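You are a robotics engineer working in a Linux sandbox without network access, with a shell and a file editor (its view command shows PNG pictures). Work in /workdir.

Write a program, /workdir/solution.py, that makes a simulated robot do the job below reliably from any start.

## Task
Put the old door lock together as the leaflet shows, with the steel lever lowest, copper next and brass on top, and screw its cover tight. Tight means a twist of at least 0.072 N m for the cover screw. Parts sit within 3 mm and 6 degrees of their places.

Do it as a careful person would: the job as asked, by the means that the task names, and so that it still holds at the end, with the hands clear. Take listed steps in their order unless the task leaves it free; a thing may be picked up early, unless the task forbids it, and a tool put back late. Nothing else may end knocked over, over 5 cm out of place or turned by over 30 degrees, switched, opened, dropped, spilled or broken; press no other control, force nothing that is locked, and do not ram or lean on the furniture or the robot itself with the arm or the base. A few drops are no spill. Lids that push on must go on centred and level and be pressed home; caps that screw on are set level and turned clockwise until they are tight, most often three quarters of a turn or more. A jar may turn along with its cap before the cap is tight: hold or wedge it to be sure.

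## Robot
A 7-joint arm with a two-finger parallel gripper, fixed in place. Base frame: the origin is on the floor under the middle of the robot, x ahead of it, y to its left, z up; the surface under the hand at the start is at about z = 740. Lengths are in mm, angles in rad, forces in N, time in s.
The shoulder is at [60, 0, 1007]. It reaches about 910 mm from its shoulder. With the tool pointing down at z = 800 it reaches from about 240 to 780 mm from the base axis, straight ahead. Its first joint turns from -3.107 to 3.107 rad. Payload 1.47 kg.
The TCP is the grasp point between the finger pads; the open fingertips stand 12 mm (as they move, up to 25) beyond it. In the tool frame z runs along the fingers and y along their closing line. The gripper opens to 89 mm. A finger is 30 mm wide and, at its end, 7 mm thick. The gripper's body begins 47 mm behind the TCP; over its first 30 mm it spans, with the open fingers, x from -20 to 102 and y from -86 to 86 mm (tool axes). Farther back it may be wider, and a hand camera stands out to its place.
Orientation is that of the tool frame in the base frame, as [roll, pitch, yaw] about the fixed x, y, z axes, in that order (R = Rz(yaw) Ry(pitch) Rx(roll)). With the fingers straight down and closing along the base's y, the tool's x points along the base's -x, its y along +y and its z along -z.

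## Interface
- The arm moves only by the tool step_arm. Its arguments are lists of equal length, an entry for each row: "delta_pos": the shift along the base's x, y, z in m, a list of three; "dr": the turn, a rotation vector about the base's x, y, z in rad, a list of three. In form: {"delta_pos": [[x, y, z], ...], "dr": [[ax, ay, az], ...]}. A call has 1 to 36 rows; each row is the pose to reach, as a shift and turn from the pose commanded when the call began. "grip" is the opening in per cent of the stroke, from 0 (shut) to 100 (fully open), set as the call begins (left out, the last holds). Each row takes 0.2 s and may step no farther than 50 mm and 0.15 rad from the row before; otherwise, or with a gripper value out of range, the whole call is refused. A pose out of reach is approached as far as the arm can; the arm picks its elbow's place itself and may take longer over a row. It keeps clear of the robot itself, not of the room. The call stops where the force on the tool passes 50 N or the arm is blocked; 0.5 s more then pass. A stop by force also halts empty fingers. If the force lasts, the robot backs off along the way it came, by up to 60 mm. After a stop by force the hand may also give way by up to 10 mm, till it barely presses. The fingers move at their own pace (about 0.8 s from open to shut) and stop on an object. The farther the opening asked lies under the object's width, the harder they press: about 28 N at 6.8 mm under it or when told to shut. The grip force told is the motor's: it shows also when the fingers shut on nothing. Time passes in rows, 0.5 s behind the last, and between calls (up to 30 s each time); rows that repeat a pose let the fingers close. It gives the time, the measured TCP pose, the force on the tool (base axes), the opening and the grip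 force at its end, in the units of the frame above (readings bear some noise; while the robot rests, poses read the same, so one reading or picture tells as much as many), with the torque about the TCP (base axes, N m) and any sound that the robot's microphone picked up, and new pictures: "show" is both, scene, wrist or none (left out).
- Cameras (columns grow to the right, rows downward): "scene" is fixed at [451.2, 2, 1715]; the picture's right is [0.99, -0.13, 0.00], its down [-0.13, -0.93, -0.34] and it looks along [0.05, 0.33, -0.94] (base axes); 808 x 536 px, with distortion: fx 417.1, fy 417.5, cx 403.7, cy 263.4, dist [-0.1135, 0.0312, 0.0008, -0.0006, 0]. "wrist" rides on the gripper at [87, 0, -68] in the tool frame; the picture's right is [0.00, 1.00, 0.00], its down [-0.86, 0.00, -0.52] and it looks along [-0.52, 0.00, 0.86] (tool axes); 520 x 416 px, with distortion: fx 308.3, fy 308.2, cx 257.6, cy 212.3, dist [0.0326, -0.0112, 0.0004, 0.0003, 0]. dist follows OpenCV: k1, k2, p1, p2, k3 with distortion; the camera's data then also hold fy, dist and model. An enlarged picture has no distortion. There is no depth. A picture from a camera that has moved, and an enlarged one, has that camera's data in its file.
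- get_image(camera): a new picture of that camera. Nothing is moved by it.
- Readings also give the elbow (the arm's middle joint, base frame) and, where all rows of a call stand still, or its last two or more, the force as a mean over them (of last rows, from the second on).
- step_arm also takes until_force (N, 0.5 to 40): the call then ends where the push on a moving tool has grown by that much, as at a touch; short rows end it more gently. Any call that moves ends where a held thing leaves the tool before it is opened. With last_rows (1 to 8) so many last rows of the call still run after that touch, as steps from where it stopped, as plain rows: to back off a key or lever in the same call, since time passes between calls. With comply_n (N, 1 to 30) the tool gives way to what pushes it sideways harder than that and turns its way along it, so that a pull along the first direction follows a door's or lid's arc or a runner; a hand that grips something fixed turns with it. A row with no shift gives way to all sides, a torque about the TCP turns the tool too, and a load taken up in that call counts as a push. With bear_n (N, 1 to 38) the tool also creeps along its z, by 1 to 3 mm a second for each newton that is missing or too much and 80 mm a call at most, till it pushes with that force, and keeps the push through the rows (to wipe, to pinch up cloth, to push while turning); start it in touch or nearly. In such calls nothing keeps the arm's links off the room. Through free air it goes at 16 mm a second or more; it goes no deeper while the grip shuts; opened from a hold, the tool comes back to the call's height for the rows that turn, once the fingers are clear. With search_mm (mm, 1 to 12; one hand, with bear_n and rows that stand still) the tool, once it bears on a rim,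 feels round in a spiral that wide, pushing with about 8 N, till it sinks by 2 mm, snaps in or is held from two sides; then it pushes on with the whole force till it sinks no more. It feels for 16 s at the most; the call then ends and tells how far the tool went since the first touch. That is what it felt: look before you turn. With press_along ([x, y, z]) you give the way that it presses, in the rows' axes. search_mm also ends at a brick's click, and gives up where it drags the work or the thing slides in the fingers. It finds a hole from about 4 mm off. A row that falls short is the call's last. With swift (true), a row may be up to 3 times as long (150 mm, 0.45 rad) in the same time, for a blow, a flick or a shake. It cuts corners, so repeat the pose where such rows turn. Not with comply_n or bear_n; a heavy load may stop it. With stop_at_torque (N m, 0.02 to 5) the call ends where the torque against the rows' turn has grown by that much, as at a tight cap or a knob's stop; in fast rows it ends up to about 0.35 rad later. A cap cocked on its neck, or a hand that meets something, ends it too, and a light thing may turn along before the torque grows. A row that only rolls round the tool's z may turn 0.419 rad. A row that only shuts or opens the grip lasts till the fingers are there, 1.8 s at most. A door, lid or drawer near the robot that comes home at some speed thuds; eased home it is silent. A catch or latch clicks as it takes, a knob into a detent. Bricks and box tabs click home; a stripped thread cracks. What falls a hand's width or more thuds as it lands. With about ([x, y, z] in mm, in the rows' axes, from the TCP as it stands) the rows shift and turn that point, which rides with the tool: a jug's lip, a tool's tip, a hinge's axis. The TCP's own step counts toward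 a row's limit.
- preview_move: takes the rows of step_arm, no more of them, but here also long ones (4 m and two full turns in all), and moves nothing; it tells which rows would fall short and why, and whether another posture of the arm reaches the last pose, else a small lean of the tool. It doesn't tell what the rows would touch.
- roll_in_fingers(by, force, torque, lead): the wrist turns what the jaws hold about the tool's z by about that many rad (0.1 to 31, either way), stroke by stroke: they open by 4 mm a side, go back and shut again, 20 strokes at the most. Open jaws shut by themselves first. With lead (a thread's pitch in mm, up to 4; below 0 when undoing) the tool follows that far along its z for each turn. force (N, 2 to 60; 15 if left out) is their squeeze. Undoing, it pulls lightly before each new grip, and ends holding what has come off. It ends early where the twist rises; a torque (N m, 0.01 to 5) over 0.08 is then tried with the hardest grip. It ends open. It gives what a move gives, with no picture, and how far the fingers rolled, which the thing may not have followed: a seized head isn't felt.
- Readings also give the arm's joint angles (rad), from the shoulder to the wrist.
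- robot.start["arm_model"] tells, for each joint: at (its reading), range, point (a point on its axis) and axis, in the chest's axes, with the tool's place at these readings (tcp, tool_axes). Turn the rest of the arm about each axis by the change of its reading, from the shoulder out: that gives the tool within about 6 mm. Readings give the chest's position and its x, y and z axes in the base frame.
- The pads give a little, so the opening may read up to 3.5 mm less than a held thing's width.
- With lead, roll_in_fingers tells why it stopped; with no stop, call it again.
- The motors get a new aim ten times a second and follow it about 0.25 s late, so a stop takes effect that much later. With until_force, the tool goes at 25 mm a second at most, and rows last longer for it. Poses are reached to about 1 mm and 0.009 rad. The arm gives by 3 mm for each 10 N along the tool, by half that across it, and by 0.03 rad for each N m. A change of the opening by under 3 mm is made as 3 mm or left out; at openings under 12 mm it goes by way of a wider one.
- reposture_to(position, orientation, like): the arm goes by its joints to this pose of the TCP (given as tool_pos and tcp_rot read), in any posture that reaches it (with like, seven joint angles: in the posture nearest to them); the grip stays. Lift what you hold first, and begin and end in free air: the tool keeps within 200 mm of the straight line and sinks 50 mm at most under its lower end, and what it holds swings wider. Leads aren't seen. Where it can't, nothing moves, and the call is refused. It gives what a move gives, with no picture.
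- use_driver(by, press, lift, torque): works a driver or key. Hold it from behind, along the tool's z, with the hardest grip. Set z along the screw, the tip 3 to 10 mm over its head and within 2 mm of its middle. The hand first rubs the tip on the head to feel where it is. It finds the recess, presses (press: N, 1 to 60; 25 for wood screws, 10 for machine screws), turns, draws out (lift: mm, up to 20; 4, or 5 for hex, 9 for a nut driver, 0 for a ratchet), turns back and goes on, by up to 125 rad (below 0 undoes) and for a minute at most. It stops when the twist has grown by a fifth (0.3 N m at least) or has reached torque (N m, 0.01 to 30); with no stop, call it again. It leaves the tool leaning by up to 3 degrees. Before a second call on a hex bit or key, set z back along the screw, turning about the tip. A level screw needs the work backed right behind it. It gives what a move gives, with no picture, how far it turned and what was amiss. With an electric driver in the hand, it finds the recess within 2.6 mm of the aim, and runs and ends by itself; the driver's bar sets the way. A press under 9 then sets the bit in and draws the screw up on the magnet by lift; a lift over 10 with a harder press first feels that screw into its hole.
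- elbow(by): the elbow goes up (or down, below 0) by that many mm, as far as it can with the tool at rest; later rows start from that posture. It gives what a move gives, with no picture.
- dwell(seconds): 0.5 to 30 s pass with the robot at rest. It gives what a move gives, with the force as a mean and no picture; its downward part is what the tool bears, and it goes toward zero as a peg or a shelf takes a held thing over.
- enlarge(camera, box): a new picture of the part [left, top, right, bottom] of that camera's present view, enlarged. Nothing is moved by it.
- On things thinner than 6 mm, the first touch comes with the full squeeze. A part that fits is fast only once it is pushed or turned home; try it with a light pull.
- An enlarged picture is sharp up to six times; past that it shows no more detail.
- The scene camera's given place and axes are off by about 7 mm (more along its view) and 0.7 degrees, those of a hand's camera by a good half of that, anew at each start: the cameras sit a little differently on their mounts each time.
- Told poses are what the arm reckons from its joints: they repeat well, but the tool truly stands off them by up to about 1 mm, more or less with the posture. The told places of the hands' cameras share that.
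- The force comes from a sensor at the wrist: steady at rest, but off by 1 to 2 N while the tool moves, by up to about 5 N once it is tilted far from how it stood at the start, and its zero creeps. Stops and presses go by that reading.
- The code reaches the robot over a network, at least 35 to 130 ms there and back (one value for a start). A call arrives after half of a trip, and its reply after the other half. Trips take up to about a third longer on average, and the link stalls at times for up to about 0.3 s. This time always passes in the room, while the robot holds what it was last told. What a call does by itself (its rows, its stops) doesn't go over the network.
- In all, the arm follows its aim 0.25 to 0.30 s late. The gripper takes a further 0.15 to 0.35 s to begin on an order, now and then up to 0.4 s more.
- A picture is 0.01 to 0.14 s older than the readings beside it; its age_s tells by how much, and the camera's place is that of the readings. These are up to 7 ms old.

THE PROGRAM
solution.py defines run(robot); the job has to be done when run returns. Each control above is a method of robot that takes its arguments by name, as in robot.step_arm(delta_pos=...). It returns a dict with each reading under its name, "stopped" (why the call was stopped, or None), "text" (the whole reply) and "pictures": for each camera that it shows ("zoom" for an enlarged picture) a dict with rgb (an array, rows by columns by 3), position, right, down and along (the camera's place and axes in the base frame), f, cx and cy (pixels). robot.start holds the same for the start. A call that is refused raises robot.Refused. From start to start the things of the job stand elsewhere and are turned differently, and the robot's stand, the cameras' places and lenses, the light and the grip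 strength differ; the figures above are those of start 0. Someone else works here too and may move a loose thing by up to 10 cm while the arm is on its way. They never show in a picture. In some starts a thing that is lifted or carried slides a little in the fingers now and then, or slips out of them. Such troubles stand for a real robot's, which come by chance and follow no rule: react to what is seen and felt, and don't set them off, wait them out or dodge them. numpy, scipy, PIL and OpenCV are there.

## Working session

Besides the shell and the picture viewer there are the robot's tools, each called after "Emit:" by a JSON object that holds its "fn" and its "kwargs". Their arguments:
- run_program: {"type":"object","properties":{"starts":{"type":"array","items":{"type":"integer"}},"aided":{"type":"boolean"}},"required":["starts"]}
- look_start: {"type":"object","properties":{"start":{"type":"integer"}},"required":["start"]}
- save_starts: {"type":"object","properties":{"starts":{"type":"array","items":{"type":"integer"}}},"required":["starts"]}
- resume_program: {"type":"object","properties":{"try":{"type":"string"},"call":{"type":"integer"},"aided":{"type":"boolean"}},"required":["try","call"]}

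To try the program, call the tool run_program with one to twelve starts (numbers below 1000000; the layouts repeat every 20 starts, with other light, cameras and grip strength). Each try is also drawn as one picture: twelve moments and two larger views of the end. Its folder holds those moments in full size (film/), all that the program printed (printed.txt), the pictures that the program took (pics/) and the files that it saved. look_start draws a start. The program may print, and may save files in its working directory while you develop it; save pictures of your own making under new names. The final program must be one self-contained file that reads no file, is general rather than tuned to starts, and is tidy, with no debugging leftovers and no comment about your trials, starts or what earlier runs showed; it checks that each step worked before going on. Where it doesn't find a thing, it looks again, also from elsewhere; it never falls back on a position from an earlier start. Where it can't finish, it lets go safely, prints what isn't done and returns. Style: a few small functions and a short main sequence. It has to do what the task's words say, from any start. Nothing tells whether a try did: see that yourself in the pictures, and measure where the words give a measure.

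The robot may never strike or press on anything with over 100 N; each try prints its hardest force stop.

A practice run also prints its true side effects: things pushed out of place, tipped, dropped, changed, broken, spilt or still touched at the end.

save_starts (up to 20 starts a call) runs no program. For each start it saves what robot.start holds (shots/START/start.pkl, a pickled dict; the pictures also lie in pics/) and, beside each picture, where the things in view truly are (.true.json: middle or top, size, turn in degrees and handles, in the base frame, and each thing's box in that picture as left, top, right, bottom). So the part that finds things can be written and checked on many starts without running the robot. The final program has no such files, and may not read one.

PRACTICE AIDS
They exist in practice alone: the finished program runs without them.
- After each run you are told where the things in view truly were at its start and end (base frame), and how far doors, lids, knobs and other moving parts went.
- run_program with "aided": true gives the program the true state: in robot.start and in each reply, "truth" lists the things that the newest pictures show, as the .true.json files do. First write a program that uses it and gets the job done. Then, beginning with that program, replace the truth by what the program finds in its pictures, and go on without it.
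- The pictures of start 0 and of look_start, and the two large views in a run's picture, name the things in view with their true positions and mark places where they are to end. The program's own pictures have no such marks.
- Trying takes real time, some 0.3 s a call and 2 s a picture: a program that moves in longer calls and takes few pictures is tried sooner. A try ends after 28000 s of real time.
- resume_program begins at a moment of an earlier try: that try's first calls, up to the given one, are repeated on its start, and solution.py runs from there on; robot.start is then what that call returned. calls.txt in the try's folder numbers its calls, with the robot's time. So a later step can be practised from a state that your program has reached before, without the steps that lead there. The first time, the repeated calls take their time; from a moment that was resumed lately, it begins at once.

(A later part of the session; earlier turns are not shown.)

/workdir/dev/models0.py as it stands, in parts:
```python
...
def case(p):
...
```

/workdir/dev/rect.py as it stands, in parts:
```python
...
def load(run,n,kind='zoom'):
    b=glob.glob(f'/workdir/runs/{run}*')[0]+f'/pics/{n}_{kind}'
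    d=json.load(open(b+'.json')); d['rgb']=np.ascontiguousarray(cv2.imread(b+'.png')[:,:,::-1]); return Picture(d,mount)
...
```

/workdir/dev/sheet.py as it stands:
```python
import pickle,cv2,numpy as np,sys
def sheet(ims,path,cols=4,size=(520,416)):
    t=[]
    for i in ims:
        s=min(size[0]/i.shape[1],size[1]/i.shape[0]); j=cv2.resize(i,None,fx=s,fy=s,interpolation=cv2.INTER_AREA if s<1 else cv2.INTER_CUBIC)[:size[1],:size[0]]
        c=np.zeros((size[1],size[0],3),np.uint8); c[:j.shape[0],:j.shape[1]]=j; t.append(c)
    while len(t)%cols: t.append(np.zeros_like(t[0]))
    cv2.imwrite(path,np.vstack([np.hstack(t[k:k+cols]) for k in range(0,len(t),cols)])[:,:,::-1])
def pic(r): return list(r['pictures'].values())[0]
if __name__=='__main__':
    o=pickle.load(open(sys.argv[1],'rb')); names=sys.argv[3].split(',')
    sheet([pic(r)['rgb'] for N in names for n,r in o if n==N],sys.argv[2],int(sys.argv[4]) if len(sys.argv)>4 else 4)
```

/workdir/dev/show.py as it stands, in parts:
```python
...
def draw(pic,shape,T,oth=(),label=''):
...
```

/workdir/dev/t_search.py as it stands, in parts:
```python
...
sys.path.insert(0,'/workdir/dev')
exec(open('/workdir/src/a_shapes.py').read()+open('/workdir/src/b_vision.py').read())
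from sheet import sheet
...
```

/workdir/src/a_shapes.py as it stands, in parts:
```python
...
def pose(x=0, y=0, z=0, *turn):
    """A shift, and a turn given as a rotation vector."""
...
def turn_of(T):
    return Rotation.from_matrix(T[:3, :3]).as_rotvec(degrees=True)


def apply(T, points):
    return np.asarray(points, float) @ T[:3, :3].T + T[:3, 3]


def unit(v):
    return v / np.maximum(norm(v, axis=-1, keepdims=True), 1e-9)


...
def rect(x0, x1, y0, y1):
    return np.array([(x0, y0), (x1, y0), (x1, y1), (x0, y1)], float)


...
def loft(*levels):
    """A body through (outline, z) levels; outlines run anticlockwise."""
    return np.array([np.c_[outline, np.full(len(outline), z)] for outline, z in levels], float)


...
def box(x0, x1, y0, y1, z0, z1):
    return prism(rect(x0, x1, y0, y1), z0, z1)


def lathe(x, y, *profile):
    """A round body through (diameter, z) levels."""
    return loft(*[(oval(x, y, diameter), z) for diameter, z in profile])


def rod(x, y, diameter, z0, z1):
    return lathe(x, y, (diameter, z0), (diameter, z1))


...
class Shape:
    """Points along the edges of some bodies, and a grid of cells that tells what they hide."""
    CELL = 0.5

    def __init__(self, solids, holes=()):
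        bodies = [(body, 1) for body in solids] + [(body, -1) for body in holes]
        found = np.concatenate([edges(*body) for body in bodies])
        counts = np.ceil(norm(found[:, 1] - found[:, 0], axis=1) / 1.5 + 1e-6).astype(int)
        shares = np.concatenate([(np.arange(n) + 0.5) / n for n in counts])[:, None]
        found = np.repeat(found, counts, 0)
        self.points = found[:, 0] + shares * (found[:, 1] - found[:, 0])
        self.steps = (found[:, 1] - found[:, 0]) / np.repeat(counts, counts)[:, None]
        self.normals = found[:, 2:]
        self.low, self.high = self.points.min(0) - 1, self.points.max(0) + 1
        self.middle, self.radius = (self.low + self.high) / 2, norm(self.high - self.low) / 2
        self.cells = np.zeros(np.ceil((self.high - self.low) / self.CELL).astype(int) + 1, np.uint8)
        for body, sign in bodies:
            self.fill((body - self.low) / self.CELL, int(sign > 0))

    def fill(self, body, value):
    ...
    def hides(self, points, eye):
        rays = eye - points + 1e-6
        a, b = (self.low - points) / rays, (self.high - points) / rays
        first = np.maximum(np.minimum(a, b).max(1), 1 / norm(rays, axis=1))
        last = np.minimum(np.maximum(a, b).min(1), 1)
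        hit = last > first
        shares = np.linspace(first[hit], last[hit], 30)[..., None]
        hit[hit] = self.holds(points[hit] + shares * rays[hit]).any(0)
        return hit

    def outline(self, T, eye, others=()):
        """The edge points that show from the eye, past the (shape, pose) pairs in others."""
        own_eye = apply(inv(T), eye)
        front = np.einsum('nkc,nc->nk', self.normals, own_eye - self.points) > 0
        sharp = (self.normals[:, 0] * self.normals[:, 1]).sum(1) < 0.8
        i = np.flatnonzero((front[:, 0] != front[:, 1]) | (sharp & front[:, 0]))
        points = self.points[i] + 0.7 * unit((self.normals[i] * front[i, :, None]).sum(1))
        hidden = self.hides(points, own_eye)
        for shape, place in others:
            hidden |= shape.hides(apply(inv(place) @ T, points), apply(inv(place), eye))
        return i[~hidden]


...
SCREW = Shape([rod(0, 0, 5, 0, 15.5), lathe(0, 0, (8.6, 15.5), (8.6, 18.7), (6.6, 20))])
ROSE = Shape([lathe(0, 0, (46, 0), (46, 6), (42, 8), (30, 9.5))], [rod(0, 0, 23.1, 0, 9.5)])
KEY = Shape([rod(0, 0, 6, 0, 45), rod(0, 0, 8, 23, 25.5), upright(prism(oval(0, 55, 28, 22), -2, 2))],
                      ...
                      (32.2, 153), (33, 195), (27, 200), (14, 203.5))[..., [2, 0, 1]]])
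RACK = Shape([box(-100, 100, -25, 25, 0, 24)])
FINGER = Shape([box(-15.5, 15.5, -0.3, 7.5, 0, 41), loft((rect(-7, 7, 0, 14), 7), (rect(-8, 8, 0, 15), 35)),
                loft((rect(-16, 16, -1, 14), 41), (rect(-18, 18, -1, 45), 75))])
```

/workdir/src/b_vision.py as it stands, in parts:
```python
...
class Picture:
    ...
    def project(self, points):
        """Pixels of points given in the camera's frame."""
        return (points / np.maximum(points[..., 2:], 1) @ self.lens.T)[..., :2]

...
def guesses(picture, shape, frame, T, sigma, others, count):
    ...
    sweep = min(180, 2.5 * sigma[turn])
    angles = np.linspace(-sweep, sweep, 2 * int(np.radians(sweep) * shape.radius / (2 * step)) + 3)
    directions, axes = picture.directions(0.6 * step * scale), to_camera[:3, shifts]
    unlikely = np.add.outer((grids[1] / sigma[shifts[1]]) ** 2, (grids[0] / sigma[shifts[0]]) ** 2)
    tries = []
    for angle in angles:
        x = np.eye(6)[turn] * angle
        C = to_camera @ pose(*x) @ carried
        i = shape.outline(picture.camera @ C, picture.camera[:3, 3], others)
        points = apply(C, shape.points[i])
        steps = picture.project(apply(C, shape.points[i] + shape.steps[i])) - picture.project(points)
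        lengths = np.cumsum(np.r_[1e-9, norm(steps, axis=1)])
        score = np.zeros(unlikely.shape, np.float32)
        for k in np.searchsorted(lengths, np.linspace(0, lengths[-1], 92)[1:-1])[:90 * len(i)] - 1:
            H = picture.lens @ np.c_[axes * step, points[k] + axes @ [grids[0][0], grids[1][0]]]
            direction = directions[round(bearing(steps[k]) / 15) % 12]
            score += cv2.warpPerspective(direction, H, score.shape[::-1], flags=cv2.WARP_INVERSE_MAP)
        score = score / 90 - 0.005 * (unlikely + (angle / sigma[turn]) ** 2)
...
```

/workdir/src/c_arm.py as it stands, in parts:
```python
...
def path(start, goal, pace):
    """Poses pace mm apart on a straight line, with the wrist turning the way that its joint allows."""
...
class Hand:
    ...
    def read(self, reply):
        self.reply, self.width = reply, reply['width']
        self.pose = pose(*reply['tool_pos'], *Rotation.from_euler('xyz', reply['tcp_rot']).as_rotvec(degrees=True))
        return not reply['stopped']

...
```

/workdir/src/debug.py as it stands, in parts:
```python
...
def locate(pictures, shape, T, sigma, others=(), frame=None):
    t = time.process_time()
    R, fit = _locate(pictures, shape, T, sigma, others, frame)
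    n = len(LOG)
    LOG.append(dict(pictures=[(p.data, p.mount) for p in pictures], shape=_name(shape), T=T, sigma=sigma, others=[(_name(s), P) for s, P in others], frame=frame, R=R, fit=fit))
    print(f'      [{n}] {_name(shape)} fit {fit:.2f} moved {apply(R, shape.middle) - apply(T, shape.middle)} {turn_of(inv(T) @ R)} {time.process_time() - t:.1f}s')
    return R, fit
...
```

```bash
cd /workdir; cut -c1-250 runs/013_start0/printed.txt | grep -v truth | head -70
```

```text
z [-0.6   0.58 -0.54] x [-0.39  0.38  0.84] tips [358.21 262.14   1.89]
over 740.4 [366.6, 254.0, 887.1] 135.8 F [0.2, 0.1, 0.2] M [-0.04, -0.01, 0.06] w 42.5 0.1  [] [-0.14, 0.283, 0.414, 2.155, 0.724, 1.393, -2.466]
      [0] DRIVER fit 0.67 moved [ 0.14 -0.21  0.04] [ 0.   -0.25  0.03] 0.4s
      [1] DRIVER fit 0.66 moved [ 0.31 -0.33  0.28] [-0.   -0.15  0.01] 0.2s
lowered 0.7097398595034292 748.8 [367.7, 253.4, 769.2] 136.1 F [0.6, -0.3, 0.2] M [0.0, 0.02, 0.06] w 42.5 0.1  [] [-0.094, 0.574, 0.387, 2.145, 0.686, 1.141, -2.601]
shut 751.2 [367.7, 253.4, 769.3] 136.1 F [0.3, -0.7, 0.6] M [0.01, 0.02, 0.05] w 33.6 27.5  [] [-0.094, 0.574, 0.387, 2.145, 0.686, 1.141, -2.601]
lifted 753.4 [367.5, 253.3, 808.9] 136.1 F [0.1, -0.6, -1.1] M [0.02, -0.01, -0.01] w 33.6 28.1  [] [-0.117, 0.468, 0.407, 2.164, 0.695, 1.216, -2.557]
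      [2] DRIVER fit 0.70 moved [0.17 0.28 0.02] [-0.03 -0.68  0.33] 0.3s
held 0.7 [0.05 0.32 0.04] [ 0.3  -0.68 -0.14] 33.6
upright 760.3 [396.3, 410.4, 1014.7] 180.0 F [0.2, 0.2, -1.3] M [-0.01, 0.02, -0.01] w 33.6 28.2  [] [-0.08, -0.037, 1.103, 2.044, -0.529, 0.897, -1.824]
      [3] DRIVER fit 0.67 moved [0.33 0.65 0.75] [-0.13 -0.02 -0.15] 0.3s
held 0.67 [-0.66  0.65 -0.48] [-0.06 -0.02  0.18] 33.6
      [4] DRIVER fit 0.68 moved [-0.1   0.06  0.01] [-0.01  0.01 -0.15] 0.1s
      [5] SCREW fit 0.72 moved [-0.31  0.3  -0.02] [-0. -0. -0.] 0.0s
      [6] DRIVER fit 0.67 moved [0.08 0.09 0.02] [-0.   -0.05 -0.02] 0.2s
      [7] SCREW fit 0.74 moved [ 0.06 -0.08  0.01] [ 0. -0. -0.] 0.1s
touch -0.9632276375176616 778.1 [395.2, 410.0, 952.7] 180.0 F [0.3, -0.3, 0.5] M [-0.06, 0.06, 0.01] w 33.6 27.8 stopped in row 3: the force on the tool changed by as much a [] [-0.028, 0.115, 1.082, 2.121, -0.773, 0.84, -1.607]
bear 780.5 [395.4, 410.8, 952.7] -180.0 F [-0.6, -1.5, 7.4] M [-0.27, 0.13, -0.02] w 33.6 27.8  [] [-0.021, 0.124, 1.08, 2.115, -0.782, 0.848, -1.602]
0 tip [ 1.05  0.06 -0.79] twist -0.02 781.7 [395.8, 411.7, 952.8] 176.0 F [-0.3, -1.1, 6.6] M [-0.24, 0.07, -0.02] w 33.6 27.5  [] [0.019, 0.164, 1.068, 2.075, -0.812, 0.922, -1.522]
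1 tip [ 1.15  0.32 -0.85] twist -0.04 783.0 [395.5, 412.9, 952.7] 172.2 F [0.2, -1.2, 6.6] M [-0.29, 0.11, -0.04] w 33.6 27.6  [] [0.065, 0.201, 1.051, 2.04, -0.834, 0.991, -1.443]
2 tip [ 1.06  0.17 -0.91] twist 0.00 784.3 [396.3, 413.0, 952.7] 168.0 F [-0.3, -1.6, 6.8] M [-0.19, 0.08, 0.0] w 33.6 28.3  [] [0.103, 0.236, 1.031, 2.0, -0.843, 1.054, -1.374]
3 tip [ 1.41  0.51 -0.85] twist -0.02 785.6 [396.1, 414.7, 952.7] 164.2 F [-0.4, -1.6, 8.2] M [-0.29, 0.05, -0.02] w 33.6 27.7  [] [0.15, 0.272, 1.011, 1.96, -0.859, 1.124, -1.302]
4 tip [ 1.35  0.31 -0.82] twist 0.00 786.9 [396.1, 415.8, 952.7] 160.2 F [-0.4, -1.9, 9.1] M [-0.27, 0.13, 0.0] w 33.6 27.8  [] [0.195, 0.309, 0.99, 1.916, -0.866, 1.189, -1.239]
5 tip [ 1.26  0.54 -0.85] twist -0.03 788.2 [396.6, 416.6, 952.7] 156.0 F [-0.1, -1.6, 6.8] M [-0.29, 0.14, -0.03] w 33.6 28.0  [] [0.237, 0.342, 0.969, 1.871, -0.866, 1.25, -1.176]
6 tip [ 1.18  0.16 -0.89] twist 0.03 789.5 [397.3, 416.7, 952.7] 152.1 F [-1.2, -1.5, 5.8] M [-0.13, 0.08, 0.03] w 33.6 28.0  [] [0.269, 0.372, 0.949, 1.829, -0.86, 1.299, -1.124]
7 tip [ 1.45  0.54 -0.9 ] twist -0.03 790.8 [398.1, 417.7, 952.7] 148.0 F [-0.2, -1.7, 7.2] M [-0.33, 0.15, -0.03] w 33.6 27.7  [] [0.307, 0.403, 0.927, 1.784, -0.857, 1.354, -1.066]
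8 tip [ 1.57  0.06 -0.91] twist -0.02 792.1 [397.6, 418.2, 952.6] 144.0 F [-0.2, -1.8, 6.7] M [-0.29, 0.11, -0.02] w 33.6 28.2  [] [0.342, 0.428, 0.908, 1.745, -0.853, 1.4, -1.009]
9 tip [ 1.69  0.49 -0.82] twist 0.00 793.4 [398.9, 420.2, 952.7] 140.4 F [-0.6, -1.7, 7.1] M [-0.27, 0.11, 0.0] w 33.6 27.8  [] [0.382, 0.466, 0.885, 1.686, -0.848, 1.459, -0.965]
10 tip [ 1.58  0.13 -0.68] twist 0.00 794.8 [399.4, 419.3, 952.9] 135.9 F [-0.7, -1.4, 6.7] M [-0.23, 0.11, 0.0] w 33.6 27.7  [] [0.405, 0.487, 0.866, 1.649, -0.834, 1.496, -0.908]
11 tip [ 1.42  0.47 -0.92] twist -0.01 796.1 [399.8, 421.4, 952.6] 132.4 F [-0.1, -1.4, 6.8] M [-0.25, 0.07, -0.01] w 33.6 27.5  [] [0.445, 0.524, 0.843, 1.59, -0.829, 1.552, -0.862]
12 tip [ 1.51  0.64 -0.55] twist -0.01 797.4 [400.9, 422.0, 953.0] 128.1 F [-0.5, -1.6, 6.6] M [-0.27, 0.15, -0.01] w 33.6 28.1  [] [0.473, 0.552, 0.822, 1.538, -0.813, 1.595, -0.812]
13 tip [ 1.53  0.86 -1.15] twist -0.04 798.8 [402.0, 423.0, 952.4] 123.8 F [0.9, -0.2, 6.7] M [-0.28, -0.05, -0.04] w 33.1 27.9  [] [0.503, 0.583, 0.801, 1.478, -0.799, 1.642, -0.763]
14 tip [ 1.74  0.76 -1.19] twist -0.04 800.1 [401.7, 423.4, 952.3] 120.1 F [-0.5, -1.2, 8.3] M [-0.28, 0.16, -0.04] w 33.1 28.2  [] [0.525, 0.604, 0.785, 1.44, -0.789, 1.672, -0.714]
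15 tip [ 1.96  0.84 -1.18] twist -0.11 801.4 [403.4, 423.0, 952.4] 116.3 F [-0.1, -0.6, 6.9] M [-0.22, 0.14, -0.11] w 33.1 27.5  [] [0.543, 0.628, 0.768, 1.393, -0.768, 1.705, -0.672]
16 tip [ 2.    0.86 -1.79] twist -0.02 802.7 [403.7, 424.5, 951.7] 112.2 F [-0.1, -0.7, 6.9] M [-0.31, 0.09, -0.02] w 33.1 27.7  [] [0.571, 0.66, 0.747, 1.335, -0.756, 1.745, -0.623]
17 tip [ 1.92  0.77 -1.64] twist 0.02 804.0 [404.8, 424.2, 951.9] 108.0 F [-0.6, -0.7, 6.8] M [-0.19, 0.1, 0.02] w 33.1 27.7  [] [0.588, 0.684, 0.73, 1.285, -0.735, 1.778, -0.576]
18 tip [ 1.94  0.68 -1.77] twist 0.07 805.3 [406.2, 424.2, 951.8] 104.4 F [-0.3, -1.2, 6.5] M [-0.23, 0.14, 0.07] w 33.1 28.0  [] [0.604, 0.709, 0.714, 1.236, -0.716, 1.808, -0.536]
19 tip [ 2.24  0.87 -1.73] twist 0.06 806.5 [406.5, 423.6, 951.9] 100.4 F [0.0, -0.8, 7.3] M [-0.16, 0.17, 0.06] w 33.1 27.9  [] [0.613, 0.723, 0.7, 1.203, -0.695, 1.827, -0.485]
20 tip [ 2.27  1.03 -1.87] twist 0.15 807.8 [407.9, 424.9, 951.7] 96.3 F [0.2, -1.2, 6.5] M [-0.18, 0.04, 0.15] w 33.1 28.6  [] [0.639, 0.761, 0.679, 1.129, -0.677, 1.873, -0.443]
21 tip [ 2.17  0.8  -1.88] twist 0.08 809.1 [408.3, 425.8, 951.6] 92.1 F [0.2, -1.2, 7.3] M [-0.23, 0.17, 0.08] w 33.1 27.7  [] [0.658, 0.789, 0.66, 1.07, -0.658, 1.908, -0.394]
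22 tip [ 2.74  0.92 -1.81] twist 0.17 810.5 [409.6, 424.5, 951.8] 88.5 F [0.8, -1.0, 6.9] M [-0.14, 0.19, 0.17] w 33.1 27.4  [] [0.656, 0.799, 0.651, 1.044, -0.632, 1.918, -0.349]
23 tip [ 2.85  0.8  -1.71] twist 0.22 811.9 [410.9, 424.4, 951.9] 84.6 F [0.1, -0.4, 6.8] M [-0.19, 0.13, 0.22] w 33.1 27.5  [] [0.667, 0.826, 0.635, 0.991, -0.609, 1.946, -0.304]
24 tip [ 3.2   1.02 -1.65] twist 0.24 813.1 [411.0, 424.1, 952.0] 80.7 F [0.5, -0.6, 7.4] M [-0.15, 0.05, 0.24] w 33.1 27.8  [] [0.672, 0.84, 0.625, 0.96, -0.586, 1.962, -0.253]
25 tip [ 3.03  0.61 -1.92] twist 0.23 814.5 [411.8, 424.0, 951.7] 76.6 F [0.7, -0.8, 7.1] M [-0.14, 0.08, 0.23] w 33.1 27.1  [] [0.682, 0.866, 0.611, 0.906, -0.562, 1.99, -0.202]
26 tip [ 3.15  1.02 -1.86] twist 0.33 815.8 [413.7, 423.7, 951.8] 72.6 F [0.1, -0.7, 5.1] M [-0.14, 0.03, 0.33] w 33.1 28.2  [] [0.684, 0.888, 0.6, 0.857, -0.536, 2.012, -0.159]
27 tip [ 3.    0.72 -1.69] twist 0.35 817.1 [414.1, 424.2, 951.9] 68.8 F [0.6, -1.0, 7.1] M [-0.24, 0.07, 0.35] w 33.1 27.3  [] [0.698, 0.918, 0.585, 0.794, -0.517, 2.044, -0.112]
28 tip [ 3.12  0.62 -1.72] twist 0.37 818.4 [414.3, 423.7, 951.9] 64.5 F [1.1, -1.7, 7.6] M [-0.19, -0.05, 0.37] w 33.1 27.9  [] [0.693, 0.927, 0.576, 0.775, -0.487, 2.051, -0.049]
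29 tip [ 3.3   0.16 -1.75] twist 0.42 819.6 [416.3, 423.6, 951.8] 60.8 F [1.4, -1.5, 7.9] M [-0.26, 0.08, 0.42] w 33.1 27.2  [] [0.703, 0.96, 0.564, 0.707, -0.464, 2.082, -0.005]
30 tip [ 3.5   0.15 -1.82] twist 0.47 820.9 [416.3, 422.7, 951.8] 56.9 F [0.7, -0.6, 7.8] M [-0.27, 0.09, 0.47] w 33.1 27.3  [] [0.688, 0.956, 0.562, 0.714, -0.433, 2.075, 0.056]
31 tip [ 3.59  0.11 -1.92] twist 0.54 822.2 [417.5, 422.1, 951.7] 52.6 F [1.0, -1.4, 8.1] M [-0.27, -0.01, 0.54] w 33.1 27.2  [] [0.679, 0.965, 0.557, 0.695, -0.401, 2.08, 0.117]
off 824.3 [416.7, 422.8, 978.3] 51.8 F [0.5, 0.0, -0.9] M [0.02, 0.05, -0.01] w 33.1 28.0  [] [0.787, 1.051, 0.424, 0.41, -0.344, 2.227, 0.059]
      [8] DRIVER fit 0.71 moved [-1.1   1.17  0.6 ] [-0.05 -0.9   0.04] 0.3s
held 0.71 [-0.09 -1.59 -0.65] [ 0.07 -0.9   0.02] 33.1
```

```bash
cd /workdir; mkdir -p old; cp src/d_job.py old/d_job_v1.py; cp src/c_arm.py old/c_arm_v1.py; cp src/b_vision.py old/b_vision_v1.py
python3 - <<'E'
import re
p='/workdir/src/a_shapes.py'; s=open(p).read()
s=s.replace('''    """Points along the edges of some bodies, and a grid of cells that tells what they hide."""
    CELL = 0.5

    def __init__(self, solids, holes=()):
        bodies = [(body, 1) for body in solids] + [(body, -1) for body in holes]
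''','''    """Points along the edges of some bodies, and a grid of cells that tells what they hide."""

    def __init__(self, solids, holes=(), cell=0.5):
        self.cell, bodies = cell, [(body, 1) for body in solids] + [(body, -1) for body in holes]
''')
s=s.replace("axis=1) / 1.5 + 1e-6)","axis=1) / (3 * cell) + 1e-6)")
s=s.replace("self.low, self.high = self.points.min(0) - 1, self.points.max(0) + 1","self.low, self.high = self.points.min(0) - 2 * cell, self.points.max(0) + 2 * cell")
s=s.replace("np.ceil((self.high - self.low) / self.CELL)","np.ceil((self.high - self.low) / cell)").replace("self.fill((body - self.low) / self.CELL","self.fill((body - self.low) / cell").replace("self.CELL","self.cell")
s=s.replace("1 / norm(rays, axis=1))","2 * self.cell / norm(rays, axis=1))").replace("self.points[i] + 0.7 * unit(","self.points[i] + 1.4 * self.cell * unit(")
s=s.replace("ROSE = Shape([lathe(0, 0, (46, 0), (46, 6), (42, 8), (30, 9.5))], [rod(0, 0, 23.1, 0, 9.5)])","ROSE = Shape([lathe(0, 0, (46, 0), (46, 7.5), (42, 9.3), (30, 11.1))], [rod(0, 0, 23.1, 0, 11.1)])")
s=s.replace("RACK = Shape([box(-100, 100, -25, 25, 0, 24)])\n","RACK = Shape([box(-100, 100, -25, 25, 0, 24)])\nLEAFLET = Shape([loft(*[(rect(-210, 210, z / 2, 193 - z / 5), z) for z in np.linspace(0, 266, 25)])], cell=1.5)\n")
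open(p,'w').write(s)
p='/workdir/src/b_vision.py'; s=open(p).read()
s=s.replace("        i = shape.outline(picture.camera @ C, picture.camera[:3, 3], others)\n","        i = picture.outline(shape, picture.camera @ C, others)\n")
open(p,'w').write(s)
E
cat dev/base.py | head -40; cat dev/t_search.py | head -40
```

```text
import numpy as np, cv2, pickle
from scipy.spatial.transform import Rotation as Rot

class Arm:
    def __init__(s, robot):
        s.r = robot; s.last = robot.start; s.sync()
    def sync(s):
        s.p = np.array(s.last['tool_pos'], float); s.R = Rot.from_euler('xyz', s.last['tcp_rot']).as_matrix()
    def go(s, p=None, R=None, step=40., ang=0.13, **kw):
        p = s.p if p is None else np.array(p, float); R = s.R if R is None else R
        d = p - s.p; w = Rot.from_matrix(R @ s.R.T).as_rotvec()
        n = int(max(1, np.ceil(np.linalg.norm(d) / step), np.ceil(np.linalg.norm(w) / ang)))
        k = 0
        while k < n:
            m = min(36, n - k)
            f = [(i + 1) / n for i in range(m)]
            s.last = s.r.step_arm(delta_pos=[(d * a / 1000).tolist() for a in f], dr=[(w * a).tolist() for a in f], **kw)
            k += m
            if s.last['stopped']:
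                print('stopped', s.last['stopped']); s.sync(); return s.last
        s.p, s.R = p, R
        return s.last

def down(yaw, tilt=0.):
    """tool down; yaw 0 = tool x along base -x; tilt>0 makes the camera look more straight down"""
    R0 = np.diag([-1., 1, -1])
    return Rot.from_euler('z', yaw, degrees=True).as_matrix() @ R0 @ Rot.from_euler('y', tilt, degrees=True).as_matrix()

CAM_P = np.array([87., 0, -68]); CAM_A = np.array([-0.518, 0, 0.855])
def view_pose(target, dist, R):
    return np.array(target, float) - R @ (CAM_A * dist + CAM_P)
import sys,time,pickle,json
sys.path.insert(0,'/workdir/dev')
exec(open('/workdir/src/a_shapes.py').read()+open('/workdir/src/b_vision.py').read())
from sheet import sheet
np.set_printoptions(precision=2,suppress=True,linewidth=200)
def draw(pic,shape,T,others=(),gain=1.3):
    im=cv2.resize(np.clip(pic.rgb*gain,0,255).astype(np.uint8),None,fx=2,fy=2,interpolation=cv2.INTER_CUBIC)
    i=pic.outline(shape,T,others)
    for u in pic.project(apply(inv(pic.camera)@T,shape.points[i])): cv2.circle(im,(int(round((u[0]*2+.5)*4)),int(round((u[1]*2+.5)*4))),3,(255,0,255),-1,cv2.LINE_AA,2)
    return im
ims=[]
for s in range(20):
    d=pickle.load(open(f'/workdir/shots/{s}/start.pkl','rb'))['pictures']['wrist']
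    p=Picture(d,np.eye(4)); ray=p.camera[:3,:3]@[0,-.15,1]; c=p.camera[:3,3]+ray*(740-p.camera[2,3])/ray[2]
    t=time.time(); T0=pose(*c)
    g,step=guesses(p,CASE,T0,T0,np.array([120,120,1e-3,1e-3,1e-3,1e3]),(),4)
    t1=time.time()
    T=T0@pose(*g[0][1]); T,f=locate([p],CASE,T,[4,4,4,0,0,2])
    print(s,[(round(float(a),2),np.round(x[5])) for a,x in g],T[:3,3],turn_of(T)[2].round(1),round(f,2),round(t1-t,1),round(time.time()-t1,1))
    ims.append(draw(p,CASE,T))
sheet(ims,'/workdir/pics/a.png',5,(416,333))
```

```bash
cd /workdir; sed -i 's/\[rod(0, 0, 23.1, 0, 11.1)\]/[rod(0, 0, 23.1, 1.5, 11.1)]/' src/a_shapes.py
cat > dev/t_leaf.py <<'E'
import sys,time,pickle,json,glob
sys.path.insert(0,'/workdir/dev')
from show import *
ims=[]
for s in range(20):
    st=pickle.load(open(f'/workdir/shots/{s}/start.pkl','rb'))
    T={}
    for f in glob.glob(f'/workdir/shots/{s}/pics/*.true.json'):
        for t in json.load(open(f))['things']: T[t['name']]=t
    k=T['door key']; case=pose(*k['centre'][:2],740,0,0,k['yaw'])@pose(-220.5,-40)
    p=Picture(st['pictures']['scene'],np.eye(4))
    t=time.time()
    R,fit=locate([p],LEAFLET,case@pose(20,195),[70,25,5,0,0,5],(),case@pose(20,195))
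    L=inv(case)@R
    tr=apply(inv(case),T['leaflet']['centre'])[:2] if 'leaflet' in T else None
    print(s,round(fit,2),apply(L,(0,96.5,0)),turn_of(L)[2].round(1),tr,round(time.time()-t,1))
    im=draw(p,LEAFLET,R,(),str(s)); u=(p.project(apply(inv(p.camera)@R,[(0,60,120)]))[0]*2).astype(int)
    im=cv2.copyMakeBorder(im,300,300,300,300,0); ims.append(im[u[1]+60:u[1]+540,u[0]:u[0]+600])
sheet(ims,'/workdir/pics/a.png',5,(400,320))
E
python3 dev/t_leaf.py
```

```text
0 0.49 [107.42 306.27  10.2 ] 9.3 None 0.2
1 0.46 [ 21.72 325.9   20.5 ] -10.2 None 0.2
2 0.38 [ 31.54 349.34   3.78] -10.7 None 0.2
3 0.57 [121.59 274.1   -5.24] 1.3 None 0.2
4 0.56 [-64.06 281.86   7.85] 1.2 [-73.5 266. ] 0.2
5 0.57 [-48.87 333.32  11.78] 12.5 None 0.2
6 0.52 [ 79.82 351.26 -10.58] -3.9 None 0.2
7 0.45 [-54.35 281.12 -12.13] 6.1 [-50.32 283.95] 0.3
8 0.6 [ 80.99 333.46  -5.45] -10.1 None 0.3
9 0.57 [  9.19 313.66  -3.73] -0.2 None 0.2
10 0.58 [-95.82 284.09  -1.43] 8.1 None 0.3
11 0.56 [-30.56 287.73   4.45] -4.0 [-19.21 291.02] 0.2
12 0.54 [-91.54 309.65  -0.07] -7.0 None 0.2
13 0.45 [-80.17 311.52   6.71] 4.5 None 0.2
14 0.56 [-110.45  294.98    0.78] -7.2 None 0.2
15 0.5 [-136.44  313.78   15.86] 8.5 None 0.2
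16 0.72 [ 36.25 335.24 -11.5 ] -2.1 [ 45.14 318.6 ] 0.2
17 0.61 [ 44.55 286.19  -7.05] 0.0 None 0.3
18 0.44 [-45.2  327.51   1.76] -7.3 [-57.39 315.06] 0.3
19 0.54 [-45.04 328.94   8.38] 4.0 None 0.2
```

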